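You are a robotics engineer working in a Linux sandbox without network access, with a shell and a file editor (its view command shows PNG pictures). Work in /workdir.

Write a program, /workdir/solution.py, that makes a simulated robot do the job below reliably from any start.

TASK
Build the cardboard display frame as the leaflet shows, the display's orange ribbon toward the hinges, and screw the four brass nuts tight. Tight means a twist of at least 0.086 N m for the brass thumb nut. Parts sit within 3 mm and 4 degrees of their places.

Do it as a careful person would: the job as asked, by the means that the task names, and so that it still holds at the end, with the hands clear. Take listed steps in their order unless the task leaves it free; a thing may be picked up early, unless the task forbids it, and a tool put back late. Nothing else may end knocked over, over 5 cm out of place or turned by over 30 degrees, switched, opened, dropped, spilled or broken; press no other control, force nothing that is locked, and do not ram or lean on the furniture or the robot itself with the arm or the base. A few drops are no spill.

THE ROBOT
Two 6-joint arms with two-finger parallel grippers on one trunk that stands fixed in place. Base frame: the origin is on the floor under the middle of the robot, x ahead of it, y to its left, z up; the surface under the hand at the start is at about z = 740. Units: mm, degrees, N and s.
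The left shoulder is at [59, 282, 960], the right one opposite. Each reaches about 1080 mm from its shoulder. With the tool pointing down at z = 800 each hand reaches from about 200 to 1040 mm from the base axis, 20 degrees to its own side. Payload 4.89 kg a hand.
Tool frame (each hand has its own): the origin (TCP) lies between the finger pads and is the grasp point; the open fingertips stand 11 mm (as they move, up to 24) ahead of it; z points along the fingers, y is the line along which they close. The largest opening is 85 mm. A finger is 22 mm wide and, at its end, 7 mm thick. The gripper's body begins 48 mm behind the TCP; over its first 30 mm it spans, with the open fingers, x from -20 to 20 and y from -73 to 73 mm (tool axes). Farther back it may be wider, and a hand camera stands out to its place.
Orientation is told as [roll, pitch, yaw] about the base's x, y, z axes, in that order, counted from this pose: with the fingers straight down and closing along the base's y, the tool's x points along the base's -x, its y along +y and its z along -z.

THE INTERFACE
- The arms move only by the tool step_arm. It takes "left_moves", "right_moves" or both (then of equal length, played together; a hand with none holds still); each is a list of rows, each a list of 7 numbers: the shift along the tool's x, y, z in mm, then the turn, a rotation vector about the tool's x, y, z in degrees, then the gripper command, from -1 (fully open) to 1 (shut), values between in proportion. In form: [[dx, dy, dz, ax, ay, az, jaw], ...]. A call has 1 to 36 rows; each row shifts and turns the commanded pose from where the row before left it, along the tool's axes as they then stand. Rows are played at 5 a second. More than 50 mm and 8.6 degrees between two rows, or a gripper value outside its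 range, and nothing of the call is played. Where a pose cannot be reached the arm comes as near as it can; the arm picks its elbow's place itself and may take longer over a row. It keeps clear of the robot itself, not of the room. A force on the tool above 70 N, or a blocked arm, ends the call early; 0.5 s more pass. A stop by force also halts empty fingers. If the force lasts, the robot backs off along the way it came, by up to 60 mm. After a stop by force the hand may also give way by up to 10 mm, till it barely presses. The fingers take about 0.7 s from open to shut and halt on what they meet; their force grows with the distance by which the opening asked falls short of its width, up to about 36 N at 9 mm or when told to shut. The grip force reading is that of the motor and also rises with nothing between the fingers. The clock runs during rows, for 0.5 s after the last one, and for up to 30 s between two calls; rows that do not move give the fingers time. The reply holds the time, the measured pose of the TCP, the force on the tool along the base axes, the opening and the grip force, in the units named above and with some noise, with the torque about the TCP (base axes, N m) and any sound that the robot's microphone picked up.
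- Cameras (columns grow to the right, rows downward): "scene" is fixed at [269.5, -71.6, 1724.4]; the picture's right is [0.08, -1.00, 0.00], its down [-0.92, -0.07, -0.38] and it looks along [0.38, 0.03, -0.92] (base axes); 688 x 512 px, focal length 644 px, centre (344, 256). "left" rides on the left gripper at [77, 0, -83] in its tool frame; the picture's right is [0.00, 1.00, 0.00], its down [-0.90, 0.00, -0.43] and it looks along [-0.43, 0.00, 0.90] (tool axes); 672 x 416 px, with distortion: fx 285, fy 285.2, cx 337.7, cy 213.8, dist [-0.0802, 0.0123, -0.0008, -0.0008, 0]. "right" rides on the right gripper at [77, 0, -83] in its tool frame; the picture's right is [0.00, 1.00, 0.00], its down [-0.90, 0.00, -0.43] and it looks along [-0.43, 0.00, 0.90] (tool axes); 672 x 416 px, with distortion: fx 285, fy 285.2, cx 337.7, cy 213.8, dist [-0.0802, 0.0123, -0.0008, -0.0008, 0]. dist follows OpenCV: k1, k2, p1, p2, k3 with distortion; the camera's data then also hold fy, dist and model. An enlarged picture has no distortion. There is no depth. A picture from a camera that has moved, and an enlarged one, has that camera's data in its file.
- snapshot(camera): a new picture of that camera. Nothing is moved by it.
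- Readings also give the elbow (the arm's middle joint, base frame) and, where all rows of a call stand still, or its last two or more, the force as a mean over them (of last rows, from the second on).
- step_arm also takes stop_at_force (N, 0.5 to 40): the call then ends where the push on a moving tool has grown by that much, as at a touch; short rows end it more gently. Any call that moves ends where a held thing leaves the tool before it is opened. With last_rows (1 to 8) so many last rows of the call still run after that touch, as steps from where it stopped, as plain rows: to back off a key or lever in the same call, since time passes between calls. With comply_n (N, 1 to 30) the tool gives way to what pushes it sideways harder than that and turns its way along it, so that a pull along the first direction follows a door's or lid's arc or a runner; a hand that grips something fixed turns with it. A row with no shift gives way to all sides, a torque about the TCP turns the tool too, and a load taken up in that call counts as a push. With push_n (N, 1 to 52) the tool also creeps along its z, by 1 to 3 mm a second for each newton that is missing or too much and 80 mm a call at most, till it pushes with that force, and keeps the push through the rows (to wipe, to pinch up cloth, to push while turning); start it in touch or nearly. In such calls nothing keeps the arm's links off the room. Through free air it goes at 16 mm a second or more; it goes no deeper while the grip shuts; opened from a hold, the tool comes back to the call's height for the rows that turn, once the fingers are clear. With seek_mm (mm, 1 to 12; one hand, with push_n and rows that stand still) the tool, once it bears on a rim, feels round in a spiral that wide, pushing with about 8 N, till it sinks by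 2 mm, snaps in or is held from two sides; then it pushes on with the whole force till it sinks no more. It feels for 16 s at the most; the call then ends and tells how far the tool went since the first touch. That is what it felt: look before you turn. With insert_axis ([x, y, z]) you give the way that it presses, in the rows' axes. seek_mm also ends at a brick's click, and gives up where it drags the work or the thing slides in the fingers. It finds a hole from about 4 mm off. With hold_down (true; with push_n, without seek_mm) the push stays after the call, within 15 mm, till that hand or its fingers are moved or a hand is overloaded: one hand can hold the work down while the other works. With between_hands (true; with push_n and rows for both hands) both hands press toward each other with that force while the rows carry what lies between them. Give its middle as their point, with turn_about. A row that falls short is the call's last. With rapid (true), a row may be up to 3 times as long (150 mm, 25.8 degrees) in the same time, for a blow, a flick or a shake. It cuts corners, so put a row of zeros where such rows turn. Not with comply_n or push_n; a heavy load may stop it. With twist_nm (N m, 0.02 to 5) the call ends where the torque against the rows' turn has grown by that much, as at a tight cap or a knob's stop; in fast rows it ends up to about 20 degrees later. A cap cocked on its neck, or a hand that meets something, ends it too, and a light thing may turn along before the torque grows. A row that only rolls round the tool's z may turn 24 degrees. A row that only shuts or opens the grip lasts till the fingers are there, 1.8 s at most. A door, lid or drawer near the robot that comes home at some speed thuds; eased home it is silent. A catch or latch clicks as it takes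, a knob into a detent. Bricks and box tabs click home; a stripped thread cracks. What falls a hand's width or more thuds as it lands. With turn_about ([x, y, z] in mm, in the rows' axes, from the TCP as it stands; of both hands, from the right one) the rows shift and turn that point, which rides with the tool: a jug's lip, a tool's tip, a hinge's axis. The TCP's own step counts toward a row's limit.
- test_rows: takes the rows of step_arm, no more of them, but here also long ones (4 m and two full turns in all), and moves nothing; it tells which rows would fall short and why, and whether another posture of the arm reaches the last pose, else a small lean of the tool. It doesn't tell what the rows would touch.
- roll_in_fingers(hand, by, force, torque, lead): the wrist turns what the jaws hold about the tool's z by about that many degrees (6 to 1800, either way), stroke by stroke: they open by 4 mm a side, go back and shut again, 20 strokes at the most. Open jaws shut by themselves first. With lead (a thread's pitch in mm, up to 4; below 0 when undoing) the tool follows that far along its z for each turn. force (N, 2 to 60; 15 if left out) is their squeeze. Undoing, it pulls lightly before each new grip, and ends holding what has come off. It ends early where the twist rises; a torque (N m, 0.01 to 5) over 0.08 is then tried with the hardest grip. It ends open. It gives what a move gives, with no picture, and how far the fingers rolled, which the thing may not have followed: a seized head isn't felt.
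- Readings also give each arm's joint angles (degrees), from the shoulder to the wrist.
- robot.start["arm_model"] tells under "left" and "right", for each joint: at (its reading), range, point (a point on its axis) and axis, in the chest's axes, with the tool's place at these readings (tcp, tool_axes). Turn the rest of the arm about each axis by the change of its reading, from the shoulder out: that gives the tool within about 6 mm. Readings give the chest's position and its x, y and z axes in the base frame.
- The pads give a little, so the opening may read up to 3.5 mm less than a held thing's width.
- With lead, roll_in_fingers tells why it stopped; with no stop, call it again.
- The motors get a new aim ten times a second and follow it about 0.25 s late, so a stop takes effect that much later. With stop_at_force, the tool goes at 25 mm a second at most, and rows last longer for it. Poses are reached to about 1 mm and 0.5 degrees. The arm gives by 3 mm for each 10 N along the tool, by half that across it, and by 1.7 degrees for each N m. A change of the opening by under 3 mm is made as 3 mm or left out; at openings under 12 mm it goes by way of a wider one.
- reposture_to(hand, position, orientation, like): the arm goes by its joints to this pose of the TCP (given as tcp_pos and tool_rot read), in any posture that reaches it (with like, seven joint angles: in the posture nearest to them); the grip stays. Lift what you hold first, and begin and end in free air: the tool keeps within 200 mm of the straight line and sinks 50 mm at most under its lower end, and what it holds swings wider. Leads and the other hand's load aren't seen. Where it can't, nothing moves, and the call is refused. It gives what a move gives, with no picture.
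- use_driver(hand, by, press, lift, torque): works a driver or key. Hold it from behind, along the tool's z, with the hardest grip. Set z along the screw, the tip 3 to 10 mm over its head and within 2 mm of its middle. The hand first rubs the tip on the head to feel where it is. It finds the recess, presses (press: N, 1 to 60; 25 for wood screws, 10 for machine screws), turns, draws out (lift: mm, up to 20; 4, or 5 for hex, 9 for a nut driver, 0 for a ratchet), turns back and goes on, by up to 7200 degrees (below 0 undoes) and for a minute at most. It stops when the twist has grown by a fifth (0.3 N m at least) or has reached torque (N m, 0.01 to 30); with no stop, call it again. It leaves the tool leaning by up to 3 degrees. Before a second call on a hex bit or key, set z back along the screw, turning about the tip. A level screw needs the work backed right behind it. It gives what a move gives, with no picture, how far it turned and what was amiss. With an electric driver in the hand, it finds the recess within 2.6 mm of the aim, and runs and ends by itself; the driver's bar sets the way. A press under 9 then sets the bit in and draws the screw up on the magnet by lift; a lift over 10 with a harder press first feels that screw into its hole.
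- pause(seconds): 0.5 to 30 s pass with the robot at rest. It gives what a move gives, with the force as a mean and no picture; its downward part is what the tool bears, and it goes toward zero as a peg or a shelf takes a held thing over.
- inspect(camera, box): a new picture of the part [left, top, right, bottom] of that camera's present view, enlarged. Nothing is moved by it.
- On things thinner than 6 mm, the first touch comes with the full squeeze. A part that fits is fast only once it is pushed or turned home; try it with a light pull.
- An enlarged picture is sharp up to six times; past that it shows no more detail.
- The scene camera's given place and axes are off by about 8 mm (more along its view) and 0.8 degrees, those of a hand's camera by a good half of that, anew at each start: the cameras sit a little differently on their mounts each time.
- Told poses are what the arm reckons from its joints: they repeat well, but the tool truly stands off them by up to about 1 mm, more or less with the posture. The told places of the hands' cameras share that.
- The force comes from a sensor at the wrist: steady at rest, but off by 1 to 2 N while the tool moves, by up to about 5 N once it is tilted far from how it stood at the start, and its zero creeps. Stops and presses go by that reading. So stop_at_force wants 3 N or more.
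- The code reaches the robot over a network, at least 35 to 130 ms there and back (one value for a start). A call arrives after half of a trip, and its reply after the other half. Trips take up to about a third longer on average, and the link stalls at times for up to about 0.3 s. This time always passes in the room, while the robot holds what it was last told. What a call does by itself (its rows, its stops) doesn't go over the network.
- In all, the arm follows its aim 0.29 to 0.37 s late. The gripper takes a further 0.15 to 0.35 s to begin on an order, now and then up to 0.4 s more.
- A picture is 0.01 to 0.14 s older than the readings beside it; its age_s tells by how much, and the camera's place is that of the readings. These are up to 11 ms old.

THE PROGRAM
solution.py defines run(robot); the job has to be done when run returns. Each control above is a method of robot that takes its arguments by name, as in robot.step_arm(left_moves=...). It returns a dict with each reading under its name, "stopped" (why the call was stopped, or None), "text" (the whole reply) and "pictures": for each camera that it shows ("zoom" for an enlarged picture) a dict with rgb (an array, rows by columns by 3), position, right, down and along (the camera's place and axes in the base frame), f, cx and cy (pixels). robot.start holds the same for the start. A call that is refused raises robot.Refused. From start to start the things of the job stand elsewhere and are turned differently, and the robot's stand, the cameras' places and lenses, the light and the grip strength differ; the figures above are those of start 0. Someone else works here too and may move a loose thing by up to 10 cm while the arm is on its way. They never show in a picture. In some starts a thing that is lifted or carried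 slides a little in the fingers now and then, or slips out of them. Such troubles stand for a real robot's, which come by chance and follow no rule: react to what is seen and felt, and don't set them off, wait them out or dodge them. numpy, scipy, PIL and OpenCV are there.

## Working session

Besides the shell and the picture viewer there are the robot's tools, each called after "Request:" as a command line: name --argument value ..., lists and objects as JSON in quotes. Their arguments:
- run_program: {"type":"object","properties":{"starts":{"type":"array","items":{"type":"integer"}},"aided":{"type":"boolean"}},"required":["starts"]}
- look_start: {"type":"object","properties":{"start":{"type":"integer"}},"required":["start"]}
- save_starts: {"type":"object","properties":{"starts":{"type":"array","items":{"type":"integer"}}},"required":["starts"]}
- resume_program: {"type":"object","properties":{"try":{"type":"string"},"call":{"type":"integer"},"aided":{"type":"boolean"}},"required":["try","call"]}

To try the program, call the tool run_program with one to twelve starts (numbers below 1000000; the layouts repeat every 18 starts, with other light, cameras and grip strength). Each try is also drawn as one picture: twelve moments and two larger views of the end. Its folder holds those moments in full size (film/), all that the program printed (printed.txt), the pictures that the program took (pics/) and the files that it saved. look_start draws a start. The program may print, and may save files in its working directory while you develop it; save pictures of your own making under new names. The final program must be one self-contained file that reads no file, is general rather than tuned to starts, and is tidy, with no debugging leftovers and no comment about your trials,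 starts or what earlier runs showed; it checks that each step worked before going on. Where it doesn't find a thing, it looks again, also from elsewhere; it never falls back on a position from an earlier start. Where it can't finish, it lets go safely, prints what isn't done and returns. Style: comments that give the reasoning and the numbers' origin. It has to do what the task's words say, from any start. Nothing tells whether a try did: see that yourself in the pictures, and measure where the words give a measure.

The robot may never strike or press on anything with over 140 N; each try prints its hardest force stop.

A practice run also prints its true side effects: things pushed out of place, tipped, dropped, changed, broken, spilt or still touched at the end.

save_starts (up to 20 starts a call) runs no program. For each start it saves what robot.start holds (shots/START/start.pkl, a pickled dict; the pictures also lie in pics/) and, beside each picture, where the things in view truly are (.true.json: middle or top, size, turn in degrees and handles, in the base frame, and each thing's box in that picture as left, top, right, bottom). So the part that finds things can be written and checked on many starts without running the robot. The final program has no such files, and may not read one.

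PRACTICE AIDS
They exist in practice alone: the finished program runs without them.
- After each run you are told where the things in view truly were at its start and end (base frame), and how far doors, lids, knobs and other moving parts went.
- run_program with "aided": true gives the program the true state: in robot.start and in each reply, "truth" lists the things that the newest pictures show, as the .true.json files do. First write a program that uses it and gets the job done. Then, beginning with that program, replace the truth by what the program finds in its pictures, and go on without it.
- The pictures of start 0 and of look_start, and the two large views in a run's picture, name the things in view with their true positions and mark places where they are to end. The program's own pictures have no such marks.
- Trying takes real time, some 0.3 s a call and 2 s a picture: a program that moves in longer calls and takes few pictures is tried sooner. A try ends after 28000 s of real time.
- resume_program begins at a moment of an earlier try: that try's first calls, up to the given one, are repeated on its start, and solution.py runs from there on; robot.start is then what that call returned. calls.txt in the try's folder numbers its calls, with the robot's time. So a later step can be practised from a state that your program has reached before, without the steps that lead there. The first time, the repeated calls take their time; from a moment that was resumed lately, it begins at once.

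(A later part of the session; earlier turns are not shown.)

View /workdir/view/a.png

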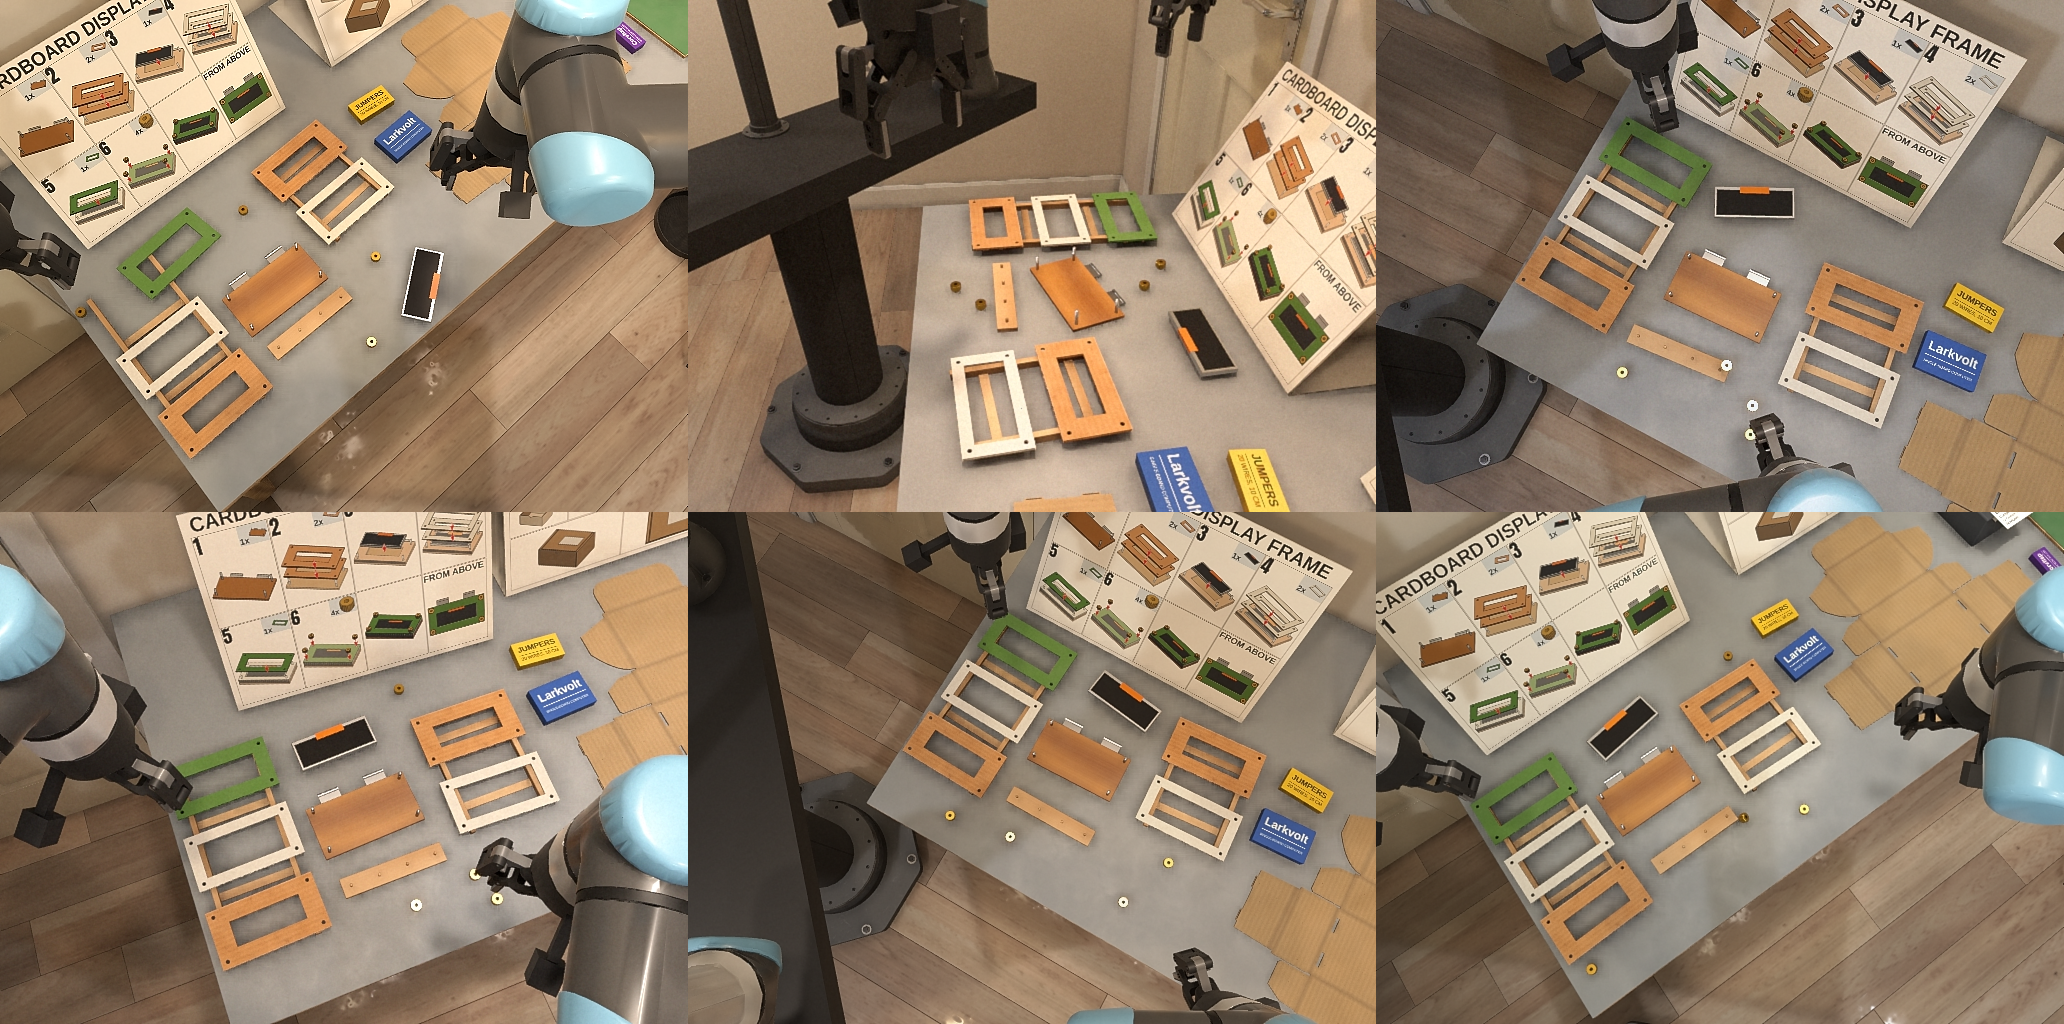

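View /workdir/view/b.png

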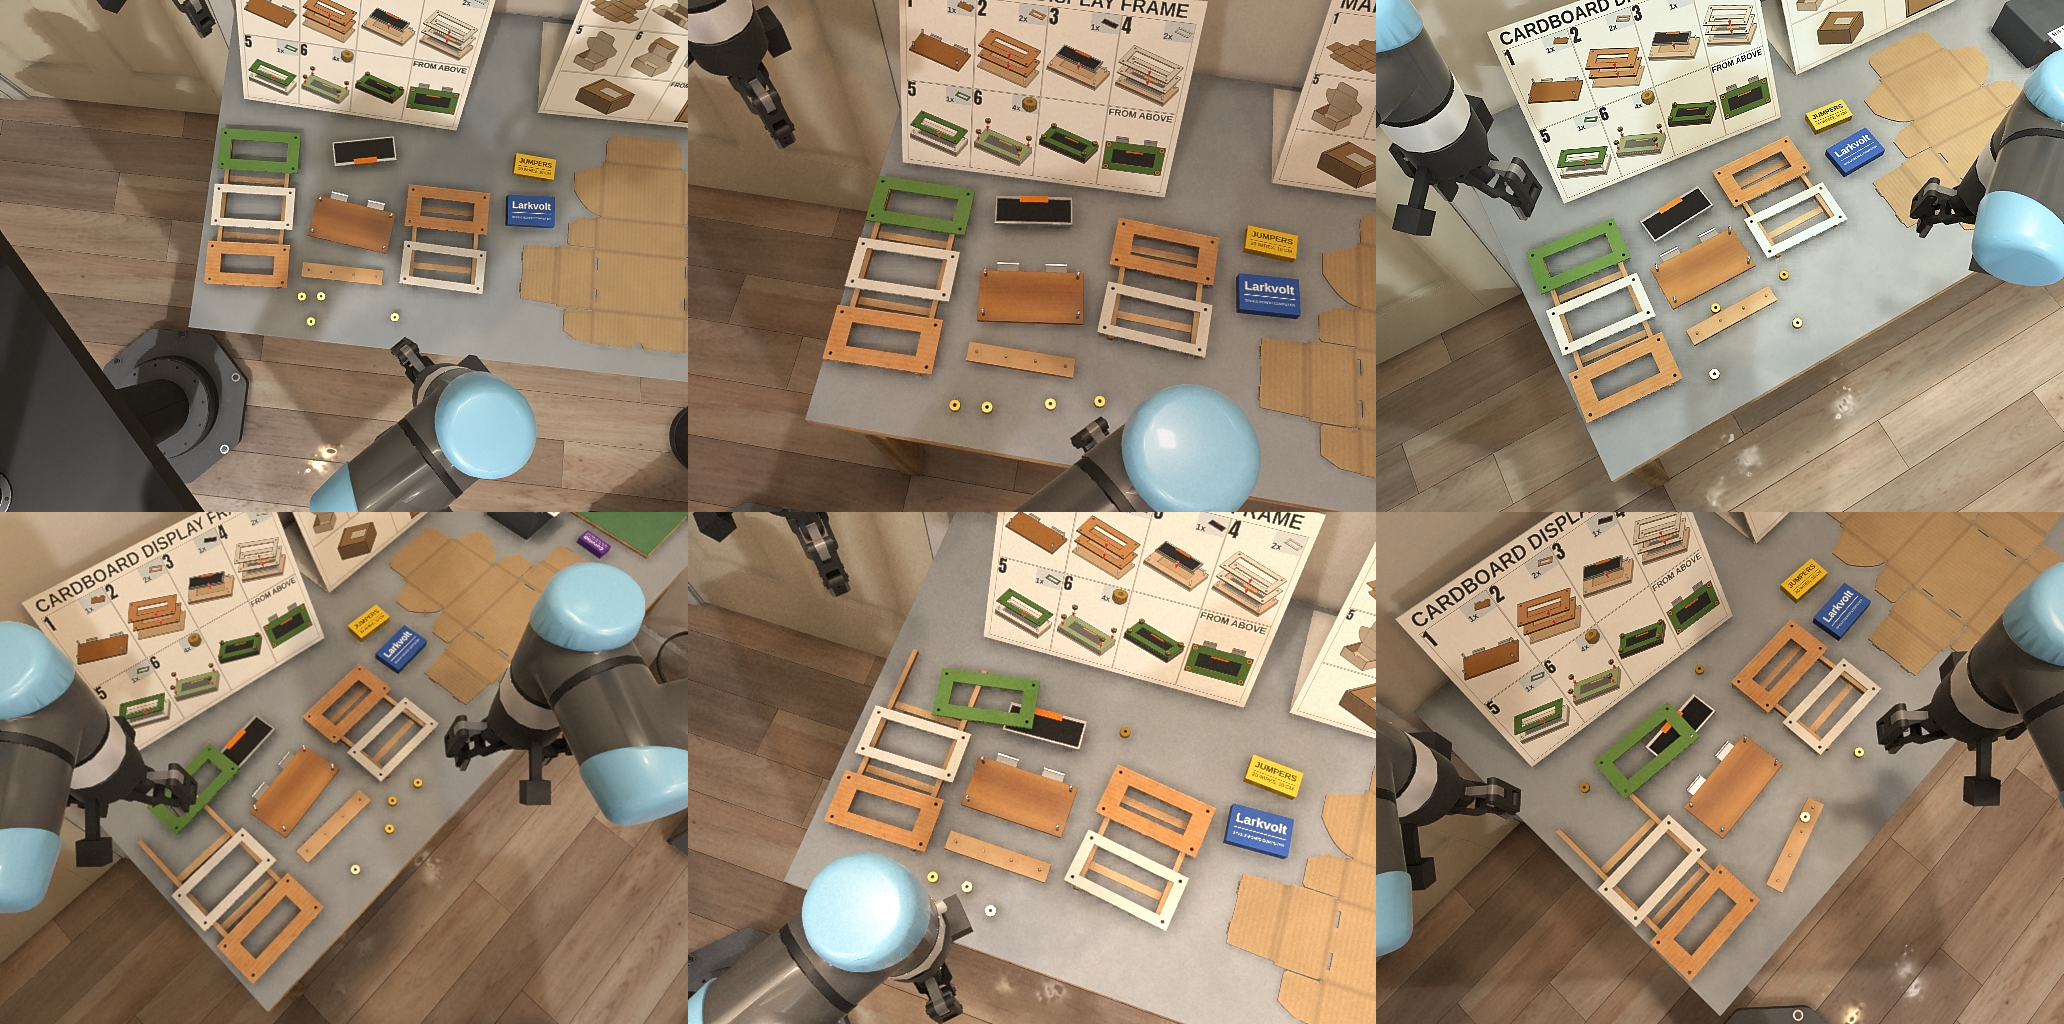

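View /workdir/view/c.png

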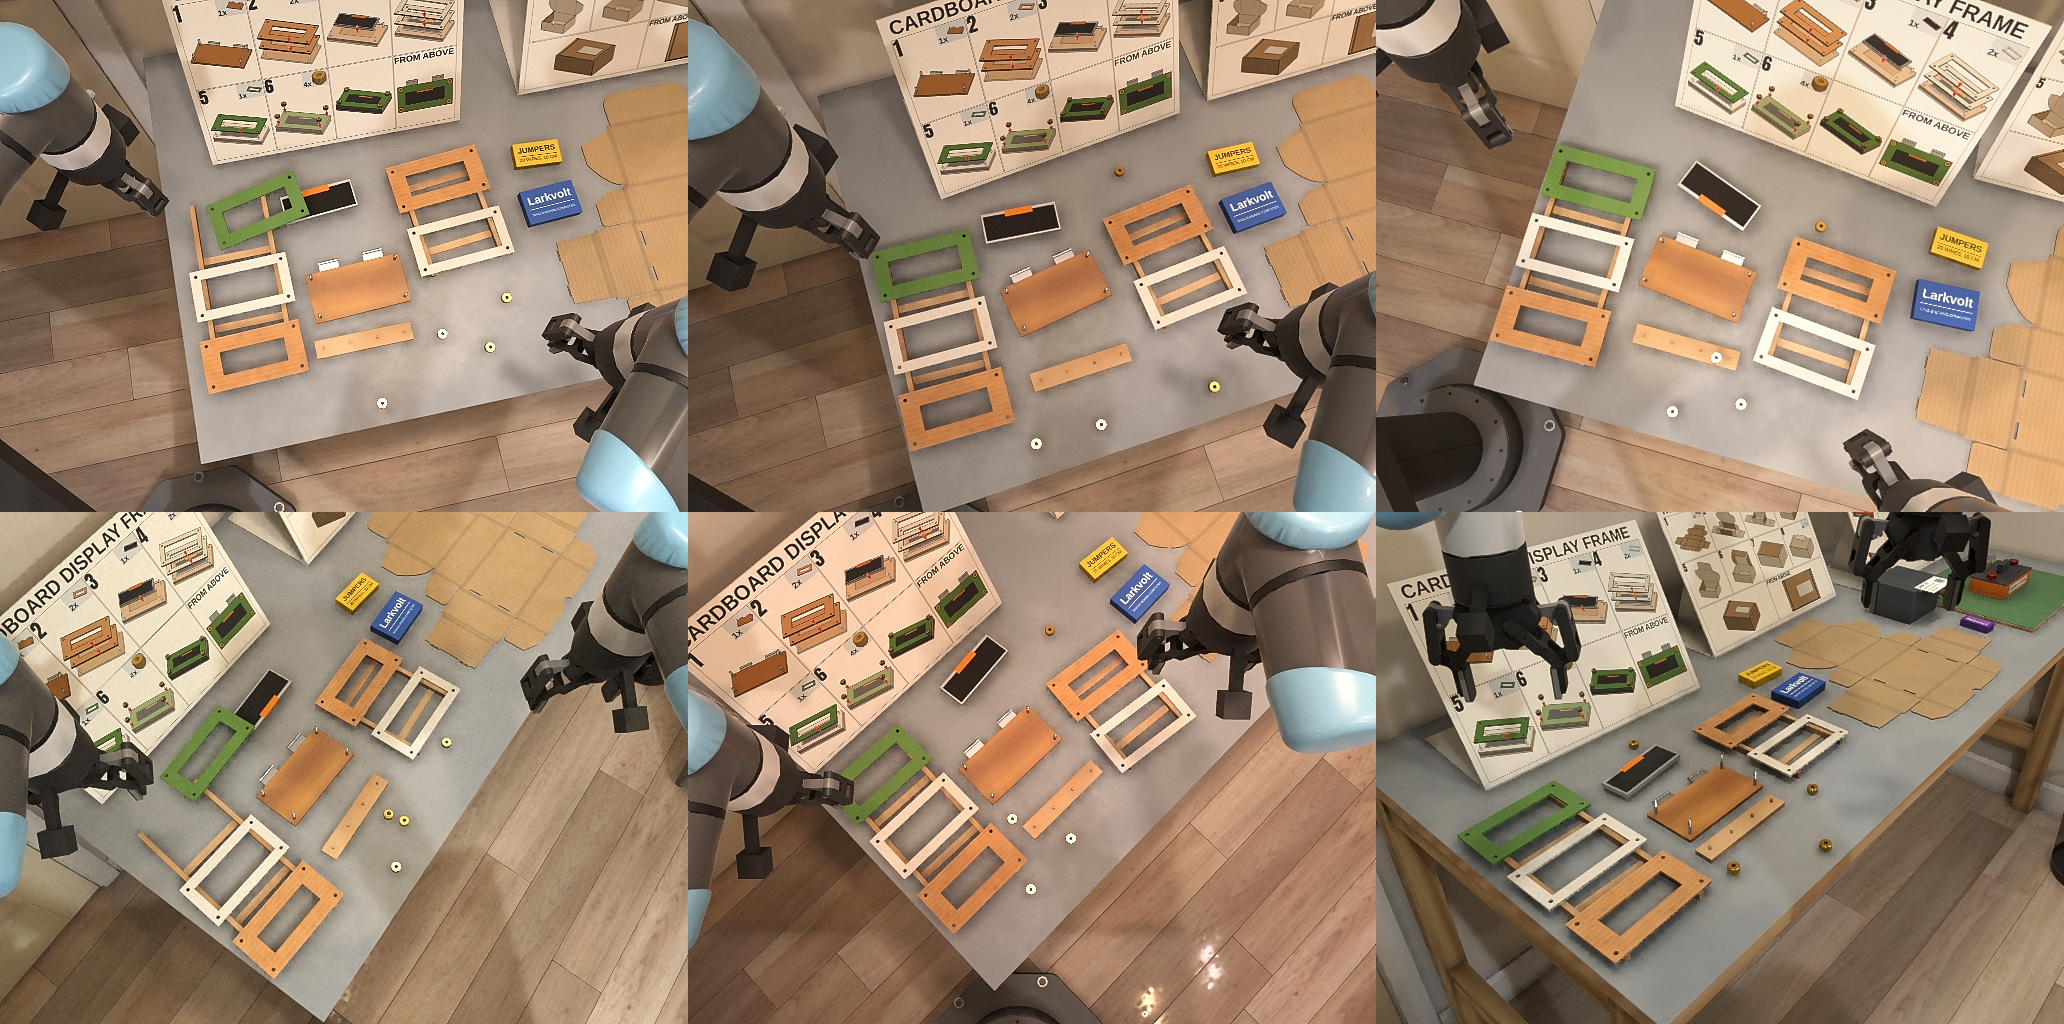

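```bash
cd /workdir; python3 - <<'E'
import json,pickle
for s in range(18):
    T={}
    for c in ('scene','left','right'):
        for t in json.load(open(f'shots/{s}/pics/000_{c}.true.json'))['things']:
            T[(t['name'],tuple(t['centre']))]=t
    d=pickle.load(open(f'shots/{s}/start.pkl','rb'))
    print('==',s,d['left_tcp_pos'],d['left_tool_rot'],d['right_tcp_pos'],d['right_tool_rot'],d['chest position'],d['pictures']['scene']['position'],d['pictures']['scene']['f'], d['pictures']['left']['f'],d['pictures']['left']['rgb'].shape)
    for k,t in T.items():
        if 'mailer' in k[0]: continue
        print('   ',t['name'][:14],t['centre'],t.get('yaw'),t.get('tilt'),t.get('foot_top_z'), t.get('size') if s==0 or k[0] not in('oak back plate','brown spacer sheet','white frame sheet','green bezel sheet','display panel','brass thumb nut','peg strip') else '')
E
```

```text
== 0 [484.5, 280.9, 1072.5] [0.0, 0.0, -0.1] [633.0, -217.7, 1079.7] [0.0, 0.0, 0.0] [-0.2, 0.0, 959.9] [ 269.5  -71.6 1724.4] 643.8 285.0 (416, 672, 3)
    oak back plate [609.0, 59.0, 756.0] -46.0 0 [740.0, 772.0] [154.0, 96.0, 32.0]
    brown spacer s [417.0, 120.0, 754.0] -44.0 0 [752.0, 756.0] [154.0, 78.0, 4.0]
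    brown spacer s [837.0, 38.0, 754.0] -41.0 0 [752.0, 756.0] [154.0, 78.0, 4.0]
    white frame sh [767.0, -47.0, 754.0] -42.0 0 [752.0, 756.0] [154.0, 78.0, 4.0]
    white frame sh [495.0, 198.0, 754.0] -44.0 0 [752.0, 756.0] [154.0, 78.0, 4.0]
    green bezel sh [651.0, 231.0, 751.0] -35.0 6 [740.0, 762.0] [154.0, 78.0, 4.0]
    display panel [627.0, -181.0, 747.0] 171.0 0 [740.0, 754.0] [120.0, 48.0, 14.0]
    brass thumb nu [540.0, 353.0, 746.0] 153.0 0 [740.0, 752.0] [16.0, 16.0, 12.0]
    brass thumb nu [526.0, -104.0, 746.0] 105.0 0 [740.0, 752.0] [16.0, 16.0, 12.0]
    brass thumb nu [669.0, -103.0, 746.0] -126.0 0 [740.0, 752.0] [16.0, 16.0, 12.0]
    brass thumb nu [737.0, 123.0, 746.0] -85.0 0 [740.0, 752.0] [16.0, 16.0, 12.0]
    sheet rest [495.0, 198.0, 746.0] -45.0 0 [740.0, 752.0] [124.0, 300.0, 12.0]
    peg strip [552.0, -7.0, 747.0] -45.0 0 [740.0, 754.0] [152.0, 28.0, 14.0]
== 1 [664.6, 253.0, 1057.1] [0.1, 0.0, -0.1] [623.1, -197.3, 1066.6] [0.0, 0.0, 0.0] [0.1, -0.1, 959.9] [1063.  -567.4 1322.1] 626.9 285.0 (416, 672, 3)
    oak back plate [665.0, 36.0, 756.0] -28.0 0 [740.0, 772.0] 
    brown spacer s [453.0, 85.0, 754.0] -44.0 0 [752.0, 756.0] 
    brown spacer s [781.0, -123.0, 754.0] -39.0 0 [752.0, 756.0] 
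    white frame sh [713.0, -210.0, 754.0] -40.0 0 [752.0, 756.0] 
    white frame sh [530.0, 163.0, 754.0] -44.0 0 [752.0, 756.0] 
    green bezel sh [608.0, 240.0, 754.0] -45.0 0 [752.0, 756.0] 
    display panel [855.0, 46.0, 747.0] 139.0 0 [740.0, 754.0] 
    brass thumb nu [735.0, 103.0, 746.0] 146.0 0 [740.0, 752.0] 
    brass thumb nu [578.0, -82.0, 746.0] 42.0 0 [740.0, 752.0] 
    brass thumb nu [521.0, -76.0, 746.0] -151.0 0 [740.0, 752.0] 
    brass thumb nu [726.0, 165.0, 746.0] -103.0 0 [740.0, 752.0] 
    frame leaflet [885.0, 243.0, 873.0] -42.0 0 [740.0, 1005.0] [420.0, 193.0, 265.0]
    sheet rest [747.0, -166.0, 746.0] -38.0 0 [740.0, 752.0] [124.0, 192.0, 12.0]
    sheet rest [530.0, 163.0, 746.0] -45.0 0 [740.0, 752.0] [124.0, 300.0, 12.0]
    peg strip [587.0, -42.0, 747.0] -45.0 0 [740.0, 754.0] 
== 2 [640.7, 87.8, 1008.3] [0.0, 0.0, 0.0] [637.6, -372.7, 1021.3] [0.0, -0.1, 0.0] [0.0, -0.1, 960.1] [ 599.3 -291.6 1732.7] 682.1 285.0 (416, 672, 3)
    oak back plate [665.0, -120.0, 756.0] -43.0 0 [740.0, 772.0] 
    brown spacer s [461.0, -44.0, 754.0] -47.0 0 [752.0, 756.0] 
    brown spacer s [849.0, -206.0, 754.0] -41.0 0 [752.0, 756.0] 
    white frame sh [778.0, -291.0, 754.0] -42.0 0 [752.0, 756.0] 
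    white frame sh [544.0, 28.0, 754.0] -48.0 0 [752.0, 756.0] 
    green bezel sh [627.0, 101.0, 754.0] -48.0 0 [752.0, 756.0] 
    display panel [749.0, -6.0, 747.0] -19.0 0 [740.0, 754.0] 
    brass thumb nu [634.0, -223.0, 754.0] 126.0 0 [748.0, 760.0] 
    brass thumb nu [636.0, -323.0, 746.0] -16.0 0 [740.0, 752.0] 
    brass thumb nu [651.0, -287.0, 746.0] -31.0 0 [740.0, 752.0] 
    brass thumb nu [491.0, -187.0, 746.0] -136.0 0 [740.0, 752.0] 
    sheet rest [544.0, 28.0, 746.0] -49.0 0 [740.0, 752.0] [124.0, 300.0, 12.0]
    frame leaflet [886.0, 104.0, 873.0] -47.0 0 [740.0, 1005.0] [420.0, 193.0, 265.0]
    peg strip [575.0, -185.0, 747.0] -40.0 0 [740.0, 754.0] 
    sheet rest [814.0, -248.0, 746.0] -40.0 0 [740.0, 752.0] [124.0, 192.0, 12.0]
== 3 [564.3, 218.9, 1050.6] [0.0, 0.0, 0.0] [630.4, -194.4, 1014.7] [0.0, 0.0, 0.0] [-0.0, -0.0, 960.1] [ 462.1  -70.6 1658.3] 659.9 285.0 (416, 672, 3)
    oak back plate [721.0, 32.0, 756.0] -43.0 0 [740.0, 772.0] 
    brown spacer s [523.0, 85.0, 754.0] -44.0 0 [752.0, 756.0] 
    brown spacer s [902.0, -60.0, 754.0] -46.0 0 [752.0, 756.0] 
    white frame sh [824.0, -138.0, 754.0] -47.0 0 [752.0, 756.0] 
    white frame sh [601.0, 163.0, 754.0] -44.0 0 [752.0, 756.0] 
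    green bezel sh [679.0, 240.0, 754.0] -45.0 0 [752.0, 756.0] 
    display panel [797.0, 112.0, 747.0] -43.0 0 [740.0, 754.0] 
    brass thumb nu [624.0, -90.0, 746.0] -107.0 0 [740.0, 752.0] 
    brass thumb nu [921.0, 59.0, 746.0] -93.0 0 [740.0, 752.0] 
    brass thumb nu [697.0, -148.0, 746.0] 146.0 0 [740.0, 752.0] 
    brass thumb nu [678.0, -188.0, 746.0] -58.0 0 [740.0, 752.0] 
    peg strip [658.0, -42.0, 747.0] -45.0 0 [740.0, 754.0] 
    sheet rest [601.0, 163.0, 746.0] -45.0 0 [740.0, 752.0] [124.0, 300.0, 12.0]
    sheet rest [863.0, -99.0, 746.0] -45.0 0 [740.0, 752.0] [124.0, 192.0, 12.0]
== 4 [539.4, 152.7, 979.0] [0.0, 0.0, 0.0] [626.8, -446.1, 1028.9] [0.0, 0.0, 0.0] [-0.1, -0.1, 960.1] [ 496.8 -295.8 1763.8] 635.8 285.0 (416, 672, 3)
    oak back plate [628.0, -64.0, 756.0] -44.0 0 [740.0, 772.0] 
    brown spacer s [426.0, -8.0, 754.0] -47.0 0 [752.0, 756.0] 
    brown spacer s [837.0, -128.0, 754.0] -41.0 0 [752.0, 756.0] 
    white frame sh [766.0, -211.0, 754.0] -42.0 0 [752.0, 756.0] 
    white frame sh [509.0, 65.0, 754.0] -47.0 0 [752.0, 756.0] 
    green bezel sh [591.0, 138.0, 754.0] -48.0 0 [752.0, 756.0] 
    display panel [725.0, 6.0, 747.0] -54.0 0 [740.0, 754.0] 
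    brass thumb nu [479.0, -165.0, 746.0] -100.0 0 [740.0, 752.0] 
    brass thumb nu [394.0, -105.0, 746.0] -57.0 0 [740.0, 752.0] 
    brass thumb nu [712.0, -272.0, 746.0] -60.0 0 [740.0, 752.0] 
    brass thumb nu [624.0, -311.0, 746.0] -87.0 0 [740.0, 752.0] 
    sheet rest [509.0, 65.0, 746.0] -48.0 0 [740.0, 752.0] [124.0, 300.0, 12.0]
    frame leaflet [826.0, 136.0, 873.0] -46.0 0 [740.0, 1005.0] [420.0, 193.0, 265.0]
== 5 [556.1, 264.5, 998.3] [0.0, -0.1, 0.0] [715.3, -341.0, 1011.6] [0.0, 0.0, 0.0] [-0.0, -0.2, 960.0] [ 410.6 -111.7 1708.7] 610.1 285.0 (416, 672, 3)
    oak back plate [661.0, 52.0, 756.0] -45.0 0 [740.0, 772.0] 
    brown spacer s [453.0, 85.0, 754.0] -44.0 0 [752.0, 756.0] 
    brown spacer s [831.0, -60.0, 754.0] -46.0 0 [752.0, 756.0] 
    white frame sh [753.0, -138.0, 754.0] -47.0 0 [752.0, 756.0] 
    white frame sh [530.0, 163.0, 754.0] -44.0 0 [752.0, 756.0] 
    green bezel sh [608.0, 240.0, 754.0] -45.0 0 [752.0, 756.0] 
    display panel [753.0, 109.0, 747.0] -36.0 0 [740.0, 754.0] 
    brass thumb nu [369.0, 75.0, 746.0] -40.0 0 [740.0, 752.0] 
    brass thumb nu [663.0, -208.0, 746.0] -57.0 0 [740.0, 752.0] 
    brass thumb nu [633.0, -114.0, 748.0] -98.0 49 [736.0, 760.0] 
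    brass thumb nu [914.0, -43.0, 746.0] -109.0 0 [740.0, 752.0] 
    sheet rest [530.0, 163.0, 746.0] -45.0 0 [740.0, 752.0] [124.0, 300.0, 12.0]
== 6 [670.8, 340.7, 1034.7] [-0.1, 0.0, 0.0] [600.9, -291.7, 1047.7] [-0.1, 0.0, -0.1] [-0.0, -0.1, 960.1] [ 562.7 -167.7 1777.1] 546.0 285.0 (416, 672, 3)
    oak back plate [701.0, -11.0, 756.0] -52.0 0 [740.0, 772.0] 
    brown spacer s [495.0, 46.0, 754.0] -42.0 0 [752.0, 756.0] 
    brown spacer s [852.0, -108.0, 754.0] -45.0 0 [752.0, 756.0] 
    white frame sh [775.0, -187.0, 754.0] -46.0 0 [752.0, 756.0] 
    white frame sh [570.0, 126.0, 754.0] -42.0 0 [752.0, 756.0] 
    green bezel sh [646.0, 206.0, 754.0] -43.0 0 [752.0, 756.0] 
    display panel [803.0, 79.0, 747.0] 147.0 0 [740.0, 754.0] 
    brass thumb nu [646.0, -202.0, 746.0] -19.0 0 [740.0, 752.0] 
    brass thumb nu [537.0, -65.0, 746.0] 35.0 0 [740.0, 752.0] 
    brass thumb nu [565.0, -87.0, 746.0] -83.0 0 [740.0, 752.0] 
    brass thumb nu [521.0, -111.0, 746.0] 3.0 0 [740.0, 752.0] 
    frame leaflet [900.0, 221.0, 873.0] -48.0 0 [740.0, 1005.0] [420.0, 193.0, 265.0]
    peg strip [622.0, -78.0, 747.0] -45.0 0 [740.0, 754.0] 
    sheet rest [570.0, 126.0, 746.0] -43.0 0 [740.0, 752.0] [124.0, 300.0, 12.0]
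    sheet rest [814.0, -148.0, 746.0] -44.0 0 [740.0, 752.0] [124.0, 192.0, 12.0]
== 7 [538.0, 297.0, 1037.0] [-0.1, -0.1, 0.0] [608.4, -280.5, 1017.1] [0.0, 0.0, 0.0] [0.2, -0.1, 960.1] [ 482.2 -290.1 1716.4] 703.4 285.0 (416, 672, 3)
    oak back plate [730.0, 33.0, 756.0] -37.0 0 [740.0, 772.0] 
    brown spacer s [516.0, 92.0, 754.0] -44.0 0 [752.0, 756.0] 
    brown spacer s [930.0, -32.0, 754.0] -48.0 0 [752.0, 756.0] 
    white frame sh [849.0, -107.0, 754.0] -49.0 0 [752.0, 756.0] 
    white frame sh [595.0, 169.0, 754.0] -44.0 0 [752.0, 756.0] 
    green bezel sh [673.0, 246.0, 754.0] -45.0 0 [752.0, 756.0] 
    display panel [811.0, 139.0, 747.0] -37.0 0 [740.0, 754.0] 
    brass thumb nu [654.0, -118.0, 746.0] -140.0 0 [740.0, 752.0] 
    brass thumb nu [711.0, -154.0, 746.0] -45.0 0 [740.0, 752.0] 
    brass thumb nu [547.0, -44.0, 746.0] -76.0 0 [740.0, 752.0] 
    brass thumb nu [581.0, -72.0, 746.0] 152.0 0 [740.0, 752.0] 
    sheet rest [595.0, 169.0, 746.0] -45.0 0 [740.0, 752.0] [124.0, 300.0, 12.0]
    peg strip [658.0, -42.0, 747.0] -45.0 0 [740.0, 754.0] 
    frame leaflet [910.0, 258.0, 873.0] -44.0 0 [740.0, 1005.0] [420.0, 193.0, 265.0]
    sheet rest [889.0, -69.0, 746.0] -47.0 0 [740.0, 752.0] [124.0, 192.0, 12.0]
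== 8 [536.0, 163.3, 1078.0] [0.0, 0.0, 0.0] [677.7, -379.8, 996.4] [0.0, 0.0, 0.0] [-0.1, -0.1, 960.0] [ 276.6 -181.2 1691.4] 632.6 285.0 (416, 672, 3)
    oak back plate [660.0, -40.0, 756.0] -45.0 0 [740.0, 772.0] 
    brown spacer s [447.0, 16.0, 754.0] -49.0 0 [752.0, 756.0] 
    brown spacer s [853.0, -95.0, 754.0] -46.0 0 [752.0, 756.0] 
    white frame sh [776.0, -173.0, 754.0] -47.0 0 [752.0, 756.0] 
    white frame sh [532.0, 86.0, 754.0] -49.0 0 [752.0, 756.0] 
    green bezel sh [617.0, 156.0, 754.0] -50.0 0 [752.0, 756.0] 
    display panel [735.0, 24.0, 747.0] -39.0 0 [740.0, 754.0] 
    brass thumb nu [674.0, -177.0, 746.0] 77.0 0 [740.0, 752.0] 
    brass thumb nu [600.0, -216.0, 746.0] 9.0 0 [740.0, 752.0] 
    brass thumb nu [590.0, -85.0, 746.0] 120.0 0 [740.0, 752.0] 
    brass thumb nu [487.0, -112.0, 746.0] -148.0 0 [740.0, 752.0] 
    sheet rest [532.0, 86.0, 746.0] -50.0 0 [740.0, 752.0] [124.0, 300.0, 12.0]
== 9 [551.8, 278.5, 1045.9] [-0.1, 0.1, 0.0] [609.8, -146.6, 1030.6] [0.0, 0.0, 0.0] [-0.1, 0.0, 960.2] [ 329.7   47.6 1660.7] 571.2 285.0 (416, 672, 3)
    oak back plate [693.0, 137.0, 756.0] -36.0 0 [740.0, 772.0] 
    brown spacer s [457.0, 163.0, 754.0] -44.0 0 [752.0, 756.0] 
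    brown spacer s [854.0, 38.0, 754.0] -44.0 0 [752.0, 756.0] 
    white frame sh [780.0, -43.0, 754.0] -45.0 0 [752.0, 756.0] 
    white frame sh [535.0, 241.0, 754.0] -44.0 0 [752.0, 756.0] 
    green bezel sh [692.0, 305.0, 753.0] -42.0 8 [740.0, 765.0] 
    display panel [773.0, 224.0, 747.0] -39.0 0 [740.0, 754.0] 
    brass thumb nu [663.0, -36.0, 746.0] 137.0 0 [740.0, 752.0] 
    brass thumb nu [695.0, -81.0, 746.0] 115.0 0 [740.0, 752.0] 
    brass thumb nu [613.0, -28.0, 746.0] -48.0 0 [740.0, 752.0] 
    brass thumb nu [545.0, 30.0, 746.0] 164.0 0 [740.0, 752.0] 
    sheet rest [535.0, 241.0, 746.0] -45.0 0 [740.0, 752.0] [124.0, 300.0, 12.0]
    peg strip [622.0, 64.0, 747.0] -45.0 0 [740.0, 754.0] 
    sheet rest [817.0, -3.0, 746.0] -43.0 0 [740.0, 752.0] [124.0, 192.0, 12.0]
== 10 [612.2, 273.0, 1078.7] [0.0, 0.0, 0.0] [538.9, -153.8, 983.4] [0.0, 0.0, 0.0] [0.1, -0.1, 960.0] [ 604.7 -261.8 1733. ] 703.4 285.0 (416, 672, 3)
    oak back plate [730.0, 30.0, 756.0] -45.0 0 [740.0, 772.0] 
    brown spacer s [539.0, 88.0, 754.0] -44.0 0 [752.0, 756.0] 
    brown spacer s [890.0, -83.0, 754.0] -52.0 0 [752.0, 756.0] 
    white frame sh [804.0, -152.0, 754.0] -53.0 0 [752.0, 756.0] 
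    white frame sh [617.0, 166.0, 754.0] -44.0 0 [752.0, 756.0] 
    green bezel sh [746.0, 186.0, 754.0] 145.0 2 [750.0, 759.0] 
    display panel [806.0, 106.0, 747.0] -42.0 0 [740.0, 754.0] 
    brass thumb nu [910.0, 45.0, 746.0] -15.0 0 [740.0, 752.0] 
    brass thumb nu [564.0, -30.0, 746.0] -43.0 0 [740.0, 752.0] 
    brass thumb nu [617.0, -108.0, 746.0] 40.0 0 [740.0, 752.0] 
    brass thumb nu [601.0, -64.0, 746.0] 83.0 0 [740.0, 752.0] 
    peg strip [658.0, -42.0, 747.0] -45.0 0 [740.0, 754.0] 
    sheet rest [617.0, 166.0, 746.0] -45.0 0 [740.0, 752.0] [124.0, 300.0, 12.0]
    sheet rest [847.0, -118.0, 746.0] -51.0 0 [740.0, 752.0] [124.0, 192.0, 12.0]
== 11 [562.6, 409.0, 993.3] [0.1, 0.0, 0.0] [615.9, -125.9, 1014.1] [0.0, 0.0, -0.1] [0.1, 0.1, 960.0] [ 407.   125.8 1667.4] 590.0 285.0 (416, 672, 3)
    oak back plate [645.0, 102.0, 756.0] -41.0 0 [740.0, 772.0] 
    brown spacer s [434.0, 147.0, 754.0] -44.0 0 [752.0, 756.0] 
    brown spacer s [840.0, 10.0, 754.0] -44.0 0 [752.0, 756.0] 
    white frame sh [765.0, -70.0, 754.0] -45.0 0 [752.0, 756.0] 
    white frame sh [512.0, 224.0, 754.0] -45.0 0 [752.0, 756.0] 
    green bezel sh [702.0, 231.0, 755.0] -51.0 2 [751.0, 759.0] 
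    display panel [735.0, 177.0, 747.0] -42.0 0 [740.0, 754.0] 
    brass thumb nu [645.0, 330.0, 746.0] 32.0 0 [740.0, 752.0] 
    brass thumb nu [840.0, 143.0, 746.0] -45.0 0 [740.0, 752.0] 
    brass thumb nu [582.0, -11.0, 754.0] 100.0 0 [748.0, 760.0] 
    brass thumb nu [685.0, -107.0, 746.0] 40.0 0 [740.0, 752.0] 
    peg strip [543.0, 5.0, 747.0] -29.0 0 [740.0, 754.0] 
    sheet rest [512.0, 224.0, 746.0] -46.0 0 [740.0, 752.0] [124.0, 300.0, 12.0]
    sheet rest [802.0, -30.0, 746.0] -43.0 0 [740.0, 752.0] [124.0, 192.0, 12.0]
    frame leaflet [888.0, 309.0, 873.0] -52.0 0 [740.0, 1005.0] [420.0, 193.0, 265.0]
== 12 [554.1, 297.9, 986.3] [0.0, 0.0, 0.0] [679.0, -290.5, 984.5] [0.0, 0.1, 0.0] [0.0, -0.2, 959.8] [ 471.6  -84.9 1720. ] 639.7 285.0 (416, 672, 3)
    oak back plate [656.0, 16.0, 756.0] -43.0 0 [740.0, 772.0] 
    brown spacer s [474.0, 84.0, 754.0] -43.0 0 [752.0, 756.0] 
    brown spacer s [873.0, 0.0, 754.0] -41.0 0 [752.0, 756.0] 
    white frame sh [803.0, -85.0, 754.0] -42.0 0 [752.0, 756.0] 
    white frame sh [551.0, 162.0, 754.0] -44.0 0 [752.0, 756.0] 
    green bezel sh [668.0, 215.0, 753.0] -36.0 8 [740.0, 765.0] 
    display panel [735.0, 140.0, 747.0] -41.0 0 [740.0, 754.0] 
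    brass thumb nu [683.0, -210.0, 746.0] -168.0 0 [740.0, 752.0] 
    brass thumb nu [764.0, -193.0, 746.0] 86.0 0 [740.0, 752.0] 
    brass thumb nu [522.0, -117.0, 746.0] -45.0 0 [740.0, 752.0] 
    brass thumb nu [661.0, -138.0, 746.0] 111.0 0 [740.0, 752.0] 
    sheet rest [551.0, 162.0, 746.0] -45.0 0 [740.0, 752.0] [124.0, 300.0, 12.0]
== 13 [510.8, 230.5, 1080.5] [0.0, -0.1, 0.0] [617.7, -248.1, 1019.3] [0.0, 0.1, -0.1] [-0.0, -0.1, 960.0] [ 424.3  -53.7 1686.2] 640.1 285.0 (416, 672, 3)
    oak back plate [640.0, 12.0, 756.0] -38.0 0 [740.0, 772.0] 
    brown spacer s [415.0, 56.0, 754.0] -47.0 0 [752.0, 756.0] 
    brown spacer s [805.0, -87.0, 754.0] -40.0 0 [752.0, 756.0] 
    white frame sh [735.0, -172.0, 754.0] -41.0 0 [752.0, 756.0] 
    white frame sh [497.0, 129.0, 754.0] -47.0 0 [752.0, 756.0] 
    green bezel sh [579.0, 202.0, 754.0] -48.0 0 [752.0, 756.0] 
    display panel [709.0, 105.0, 747.0] -51.0 0 [740.0, 754.0] 
    brass thumb nu [616.0, -264.0, 746.0] -35.0 0 [740.0, 752.0] 
    brass thumb nu [861.0, 5.0, 746.0] 4.0 0 [740.0, 752.0] 
    brass thumb nu [425.0, -69.0, 746.0] 144.0 0 [740.0, 752.0] 
    brass thumb nu [491.0, -140.0, 746.0] 29.0 0 [740.0, 752.0] 
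    peg strip [552.0, -78.0, 747.0] -45.0 0 [740.0, 754.0] 
    sheet rest [770.0, -130.0, 746.0] -39.0 0 [740.0, 752.0] [124.0, 192.0, 12.0]
    sheet rest [497.0, 129.0, 746.0] -48.0 0 [740.0, 752.0] [124.0, 300.0, 12.0]
== 14 [531.1, 179.0, 1074.3] [0.0, 0.0, 0.0] [677.9, -352.0, 1065.8] [0.0, 0.0, 0.1] [0.1, -0.1, 960.0] [ 593.8 -190.6 1693.8] 662.9 285.0 (416, 672, 3)
    oak back plate [655.0, -30.0, 756.0] -51.0 0 [740.0, 772.0] 
    brown spacer s [435.0, 7.0, 754.0] -44.0 0 [752.0, 756.0] 
    brown spacer s [821.0, -137.0, 754.0] -49.0 0 [752.0, 756.0] 
    white frame sh [739.0, -210.0, 754.0] -50.0 0 [752.0, 756.0] 
    white frame sh [513.0, 84.0, 754.0] -44.0 0 [752.0, 756.0] 
    green bezel sh [592.0, 161.0, 754.0] -45.0 0 [752.0, 756.0] 
    display panel [737.0, 56.0, 747.0] 114.0 0 [740.0, 754.0] 
    brass thumb nu [616.0, -148.0, 754.0] -151.0 0 [748.0, 760.0] 
    brass thumb nu [843.0, -58.0, 746.0] -10.0 0 [740.0, 752.0] 
    brass thumb nu [527.0, -182.0, 746.0] -36.0 0 [740.0, 752.0] 
    brass thumb nu [614.0, -220.0, 746.0] -128.0 0 [740.0, 752.0] 
    sheet rest [513.0, 84.0, 746.0] -45.0 0 [740.0, 752.0] [124.0, 300.0, 12.0]
    sheet rest [780.0, -173.0, 746.0] -48.0 0 [740.0, 752.0] [124.0, 192.0, 12.0]
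== 15 [639.6, 263.8, 1034.9] [0.0, 0.0, 0.0] [678.9, -300.8, 1014.6] [0.1, 0.0, 0.0] [-0.1, 0.0, 960.0] [ 358.1   34.8 1699.3] 632.8 285.0 (416, 672, 3)
    oak back plate [745.0, 35.0, 756.0] -47.0 0 [740.0, 772.0] 
    brown spacer s [519.0, 87.0, 754.0] -49.0 0 [752.0, 756.0] 
    brown spacer s [890.0, -85.0, 754.0] -42.0 0 [752.0, 756.0] 
    white frame sh [817.0, -168.0, 754.0] -43.0 0 [752.0, 756.0] 
    white frame sh [605.0, 156.0, 754.0] -50.0 0 [752.0, 756.0] 
    green bezel sh [802.0, 180.0, 753.0] 135.0 11 [740.0, 767.0] 
    display panel [880.0, 85.0, 747.0] 138.0 0 [740.0, 754.0] 
    brass thumb nu [756.0, -205.0, 746.0] -118.0 0 [740.0, 752.0] 
    brass thumb nu [568.0, -83.0, 746.0] 72.0 0 [740.0, 752.0] 
    brass thumb nu [637.0, -110.0, 746.0] -112.0 0 [740.0, 752.0] 
    brass thumb nu [652.0, -88.0, 746.0] -174.0 180 [740.0, 752.0] 
    sheet rest [605.0, 156.0, 746.0] -51.0 0 [740.0, 752.0] [124.0, 300.0, 12.0]
    sheet rest [853.0, -126.0, 746.0] -41.0 0 [740.0, 752.0] [124.0, 192.0, 12.0]
    peg strip [659.0, -37.0, 747.0] -43.0 0 [740.0, 754.0] 
    frame leaflet [959.0, 267.0, 873.0] -46.0 0 [740.0, 1005.0] [420.0, 193.0, 265.0]
== 16 [505.6, 241.4, 996.5] [-0.1, 0.1, 0.0] [642.9, -208.5, 1077.5] [0.0, 0.0, 0.0] [0.1, 0.1, 960.1] [ 379.2  -31.2 1723.8] 626.5 285.0 (416, 672, 3)
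    oak back plate [629.0, 11.0, 756.0] -46.0 0 [740.0, 772.0] 
    brown spacer s [429.0, 59.0, 754.0] -45.0 0 [752.0, 756.0] 
    brown spacer s [755.0, -136.0, 754.0] -51.0 0 [752.0, 756.0] 
    white frame sh [670.0, -206.0, 754.0] -52.0 0 [752.0, 756.0] 
    white frame sh [509.0, 135.0, 754.0] -45.0 0 [752.0, 756.0] 
    green bezel sh [588.0, 211.0, 754.0] -46.0 0 [752.0, 756.0] 
    display panel [764.0, 66.0, 747.0] -38.0 0 [740.0, 754.0] 
    brass thumb nu [413.0, -28.0, 746.0] -114.0 0 [740.0, 752.0] 
    brass thumb nu [489.0, -89.0, 746.0] -112.0 0 [740.0, 752.0] 
    brass thumb nu [835.0, -58.0, 746.0] 152.0 0 [740.0, 752.0] 
    brass thumb nu [519.0, 1.0, 746.0] -152.0 0 [740.0, 752.0] 
    sheet rest [509.0, 135.0, 746.0] -46.0 0 [740.0, 752.0] [124.0, 300.0, 12.0]
    frame leaflet [804.0, 238.0, 873.0] -45.0 0 [740.0, 1005.0] [420.0, 193.0, 265.0]
    sheet rest [712.0, -171.0, 746.0] -50.0 0 [740.0, 752.0] [124.0, 192.0, 12.0]
    peg strip [552.0, -78.0, 747.0] -45.0 0 [740.0, 754.0] 
== 17 [587.9, 241.1, 979.6] [0.0, 0.0, 0.0] [672.6, -199.5, 1031.1] [0.0, 0.0, 0.0] [0.0, -0.1, 960.0] [ -53.2   64.  1336.4] 665.8 285.0 (416, 672, 3)
    oak back plate [686.0, 42.0, 756.0] -44.0 0 [740.0, 772.0] 
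    brown spacer s [488.0, 120.0, 754.0] -44.0 0 [752.0, 756.0] 
    brown spacer s [874.0, -31.0, 754.0] -44.0 0 [752.0, 756.0] 
    white frame sh [799.0, -111.0, 754.0] -45.0 0 [752.0, 756.0] 
    white frame sh [566.0, 198.0, 754.0] -44.0 0 [752.0, 756.0] 
    green bezel sh [643.0, 276.0, 754.0] -45.0 0 [752.0, 756.0] 
    display panel [751.0, 128.0, 747.0] -38.0 0 [740.0, 754.0] 
    brass thumb nu [823.0, 143.0, 746.0] -87.0 0 [740.0, 752.0] 
    brass thumb nu [543.0, 10.0, 746.0] 136.0 0 [740.0, 752.0] 
    brass thumb nu [576.0, -109.0, 746.0] 145.0 0 [740.0, 752.0] 
    brass thumb nu [692.0, -113.0, 746.0] -139.0 0 [740.0, 752.0] 
    sheet rest [566.0, 198.0, 746.0] -45.0 0 [740.0, 752.0] [124.0, 300.0, 12.0]
    peg strip [622.0, -7.0, 747.0] -45.0 0 [740.0, 754.0] 
    sheet rest [837.0, -71.0, 746.0] -43.0 0 [740.0, 752.0] [124.0, 192.0, 12.0]
    frame leaflet [934.0, 254.0, 873.0] -48.0 0 [740.0, 1005.0] [420.0, 193.0, 265.0]
```

Request:
look_start --start 11

```text
t: 0.0
left_tcp_pos: [562.6, 409.0, 993.3]
left_tool_rot: [0.1, 0.0, 0.0]
left_wrist_force: [0.0, 0.0, 0.0]
left_wrist_torque: [0.0, 0.0, 0.0]
left_grip_width: 85.2
left_grip_force: 0.1
left_joint angles: [-14.2, 3.0, 0.0, 109.4, 112.3, 90.1, -14.1]
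left_elbow: [82.8, 418.9, 1383.9]
right_tcp_pos: [615.9, -125.9, 1014.1]
right_tool_rot: [0.0, 0.0, -0.1]
right_wrist_force: [0.0, 0.0, 0.0]
right_wrist_torque: [0.0, 0.0, 0.0]
right_grip_width: 85.2
right_grip_force: 0.1
right_joint angles: [15.6, 18.8, 0.0, 86.9, 105.8, 90.0, 15.6]
right_elbow: [190.2, -377.0, 1361.9]
chest position: [0.1, 0.1, 960.0]
chest axes: [[1.0, 0.0, 0.0], [0.0, 1.0, 0.0], [0.0, 0.0, 1.0]]
pictures: runs/002_start11/pics/000_scene.png, runs/002_start11/pics/000_right.png, runs/002_start11/pics/000_left.png
```

```bash
cd /workdir; cat > dev/lib0.py <<'E'
import numpy as np, cv2, pickle, time
from scipy.spatial.transform import Rotation as Rot
R0=np.diag([-1.,1.,-1.])
def rot_of(rpy): return Rot.from_euler('xyz',rpy,degrees=True).as_matrix()@R0
class Rb:
    def __init__(s,robot):
        s.r=robot; s.last=robot.start; s.jaw={'left':-1,'right':-1}; s.n=0
    def pose(s,h): return np.array(s.last[h+'_tcp_pos']),rot_of(s.last[h+'_tool_rot'])
    def rows(s,h,p,R,step=40,ang=8,jaw=None,p0=None,Ra=None):
        if p0 is None: p0,Ra=s.pose(h)
        p=np.array(p,float)
        rv=Rot.from_matrix(Ra.T@R).as_rotvec()
        n=max(1,int(np.ceil(max(np.linalg.norm(p-p0)/step,np.degrees(np.linalg.norm(rv))/ang))))
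        out=[];Rc=Ra
        if jaw is not None: s.jaw[h]=jaw
        for i in range(n):
            d=Rc.T@(p-p0)/n
            out.append([*map(float,d),*map(float,np.degrees(rv/n)),float(s.jaw[h])])
            Rc=Rc@Rot.from_rotvec(rv/n).as_matrix()
        return out
    def go(s,h,p,rpy,step=40,jaw=None,**k):
        R=rot_of(rpy) if np.shape(rpy)==(3,) else rpy
        t=time.time()
        s.last=s.r.step_arm(**{h+'_moves':s.rows(h,p,R,step,jaw=jaw)},**k)
        s.show(h,'go %s %s rt %.1f'%(np.round(p,1),np.round(rpy,1) if np.shape(rpy)==(3,) else '',time.time()-t))
        return s.last
    def show(s,h,m=''):
        L=s.last
        print(m,'|',h,'t',L['t'],L[h+'_tcp_pos'],L[h+'_tool_rot'],'F',L[h+'_wrist_force'],'T',L[h+'_wrist_torque'],'w',L[h+'_grip_width'],L[h+'_grip_force'],'stop',L['stopped'],list(L.get('pictures',{}).keys()))
    def save(s,name,rep,key):
        P=dict(rep['pictures'][key]); P['rgb']=np.array(P['rgb'])
        pickle.dump({'pic':P,'truth':rep.get('truth'),'read':{k:v for k,v in rep.items() if k not in('pictures','truth')}},open(name+'.pkl','wb'))
        cv2.imwrite(name+'.png',P['rgb'][...,::-1])
        return P
    def snap(s,c,name):
        t=time.time();r=s.r.snapshot(camera=c); P=s.save(name,r,c); print('snap',name,'rt %.1f'%(time.time()-t),r.get('t'));return P
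    def zoom(s,c,box,name):
        t=time.time();r=s.r.inspect(camera=c,box=[int(round(b)) for b in box]); P=s.save(name,r,'zoom'); print('zoom',name,box,P['rgb'].shape,P['f'],P['cx'],P['cy'],P['along'],'rt %.1f'%(time.time()-t),r.get('t'));return P
def proj(P,X):
    d=np.asarray(X,float)-P['position']
    return np.array([P['cx']+P['f']*(d@P['right'])/(d@P['along']),P['cy']+P['f']*(d@P['down'])/(d@P['along'])])
E
cat > dev/e1.py <<'E'
def run(robot):
    b=Rb(robot)
    print(dir(robot))
    T=robot.start['truth']
    print(T)
    b.zoom('scene',[200,0,500,200],'leaflet')
    b.zoom('scene',[200,0,350,110],'leaflet1')
    b.zoom('scene',[350,0,500,110],'leaflet2')
    b.zoom('scene',[200,90,350,200],'leaflet3')
    b.zoom('scene',[350,90,500,200],'leaflet4')
    b.go('left',[500,450,1050],[0,0,0])
    print(b.last['text'])
    def look(name,X,yaw,h=120,pitch=0):
        R=rot_of([0,0,yaw])@Rot.from_euler('y',pitch,degrees=True).as_matrix()
        al=R@np.array([-.43,0,.9]); cam=np.array(X)-al*h
        p=cam-R@np.array([77,0,-83])
        b.go('right',p,R)
        b.go('right',p,R)
        P=b.snap('right',name)
        b.zoom('right',[338-112,214-70,338+112,214+70],name+'_z')
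        return P
    look('plate',[730,33,750],53,230,25)
    look('plate_side',[730,33,750],53,230,-15)
    look('brown',[516,92,756],46,230,25)
    look('white',[595,169,756],46,230,25)
    look('green',[673,246,756],46,230,0)
    look('display',[811,139,750],53,230,0)
    look('nut',[654,-118,746],45,200,0)
    b.zoom('right',[338-56,214-35,338+56,214+35],'nut_zz')
    look('pegs',[658,-42,746],45,230,0)
E
cat dev/lib0.py dev/e1.py > solution.py
```

```text
(no output)
```

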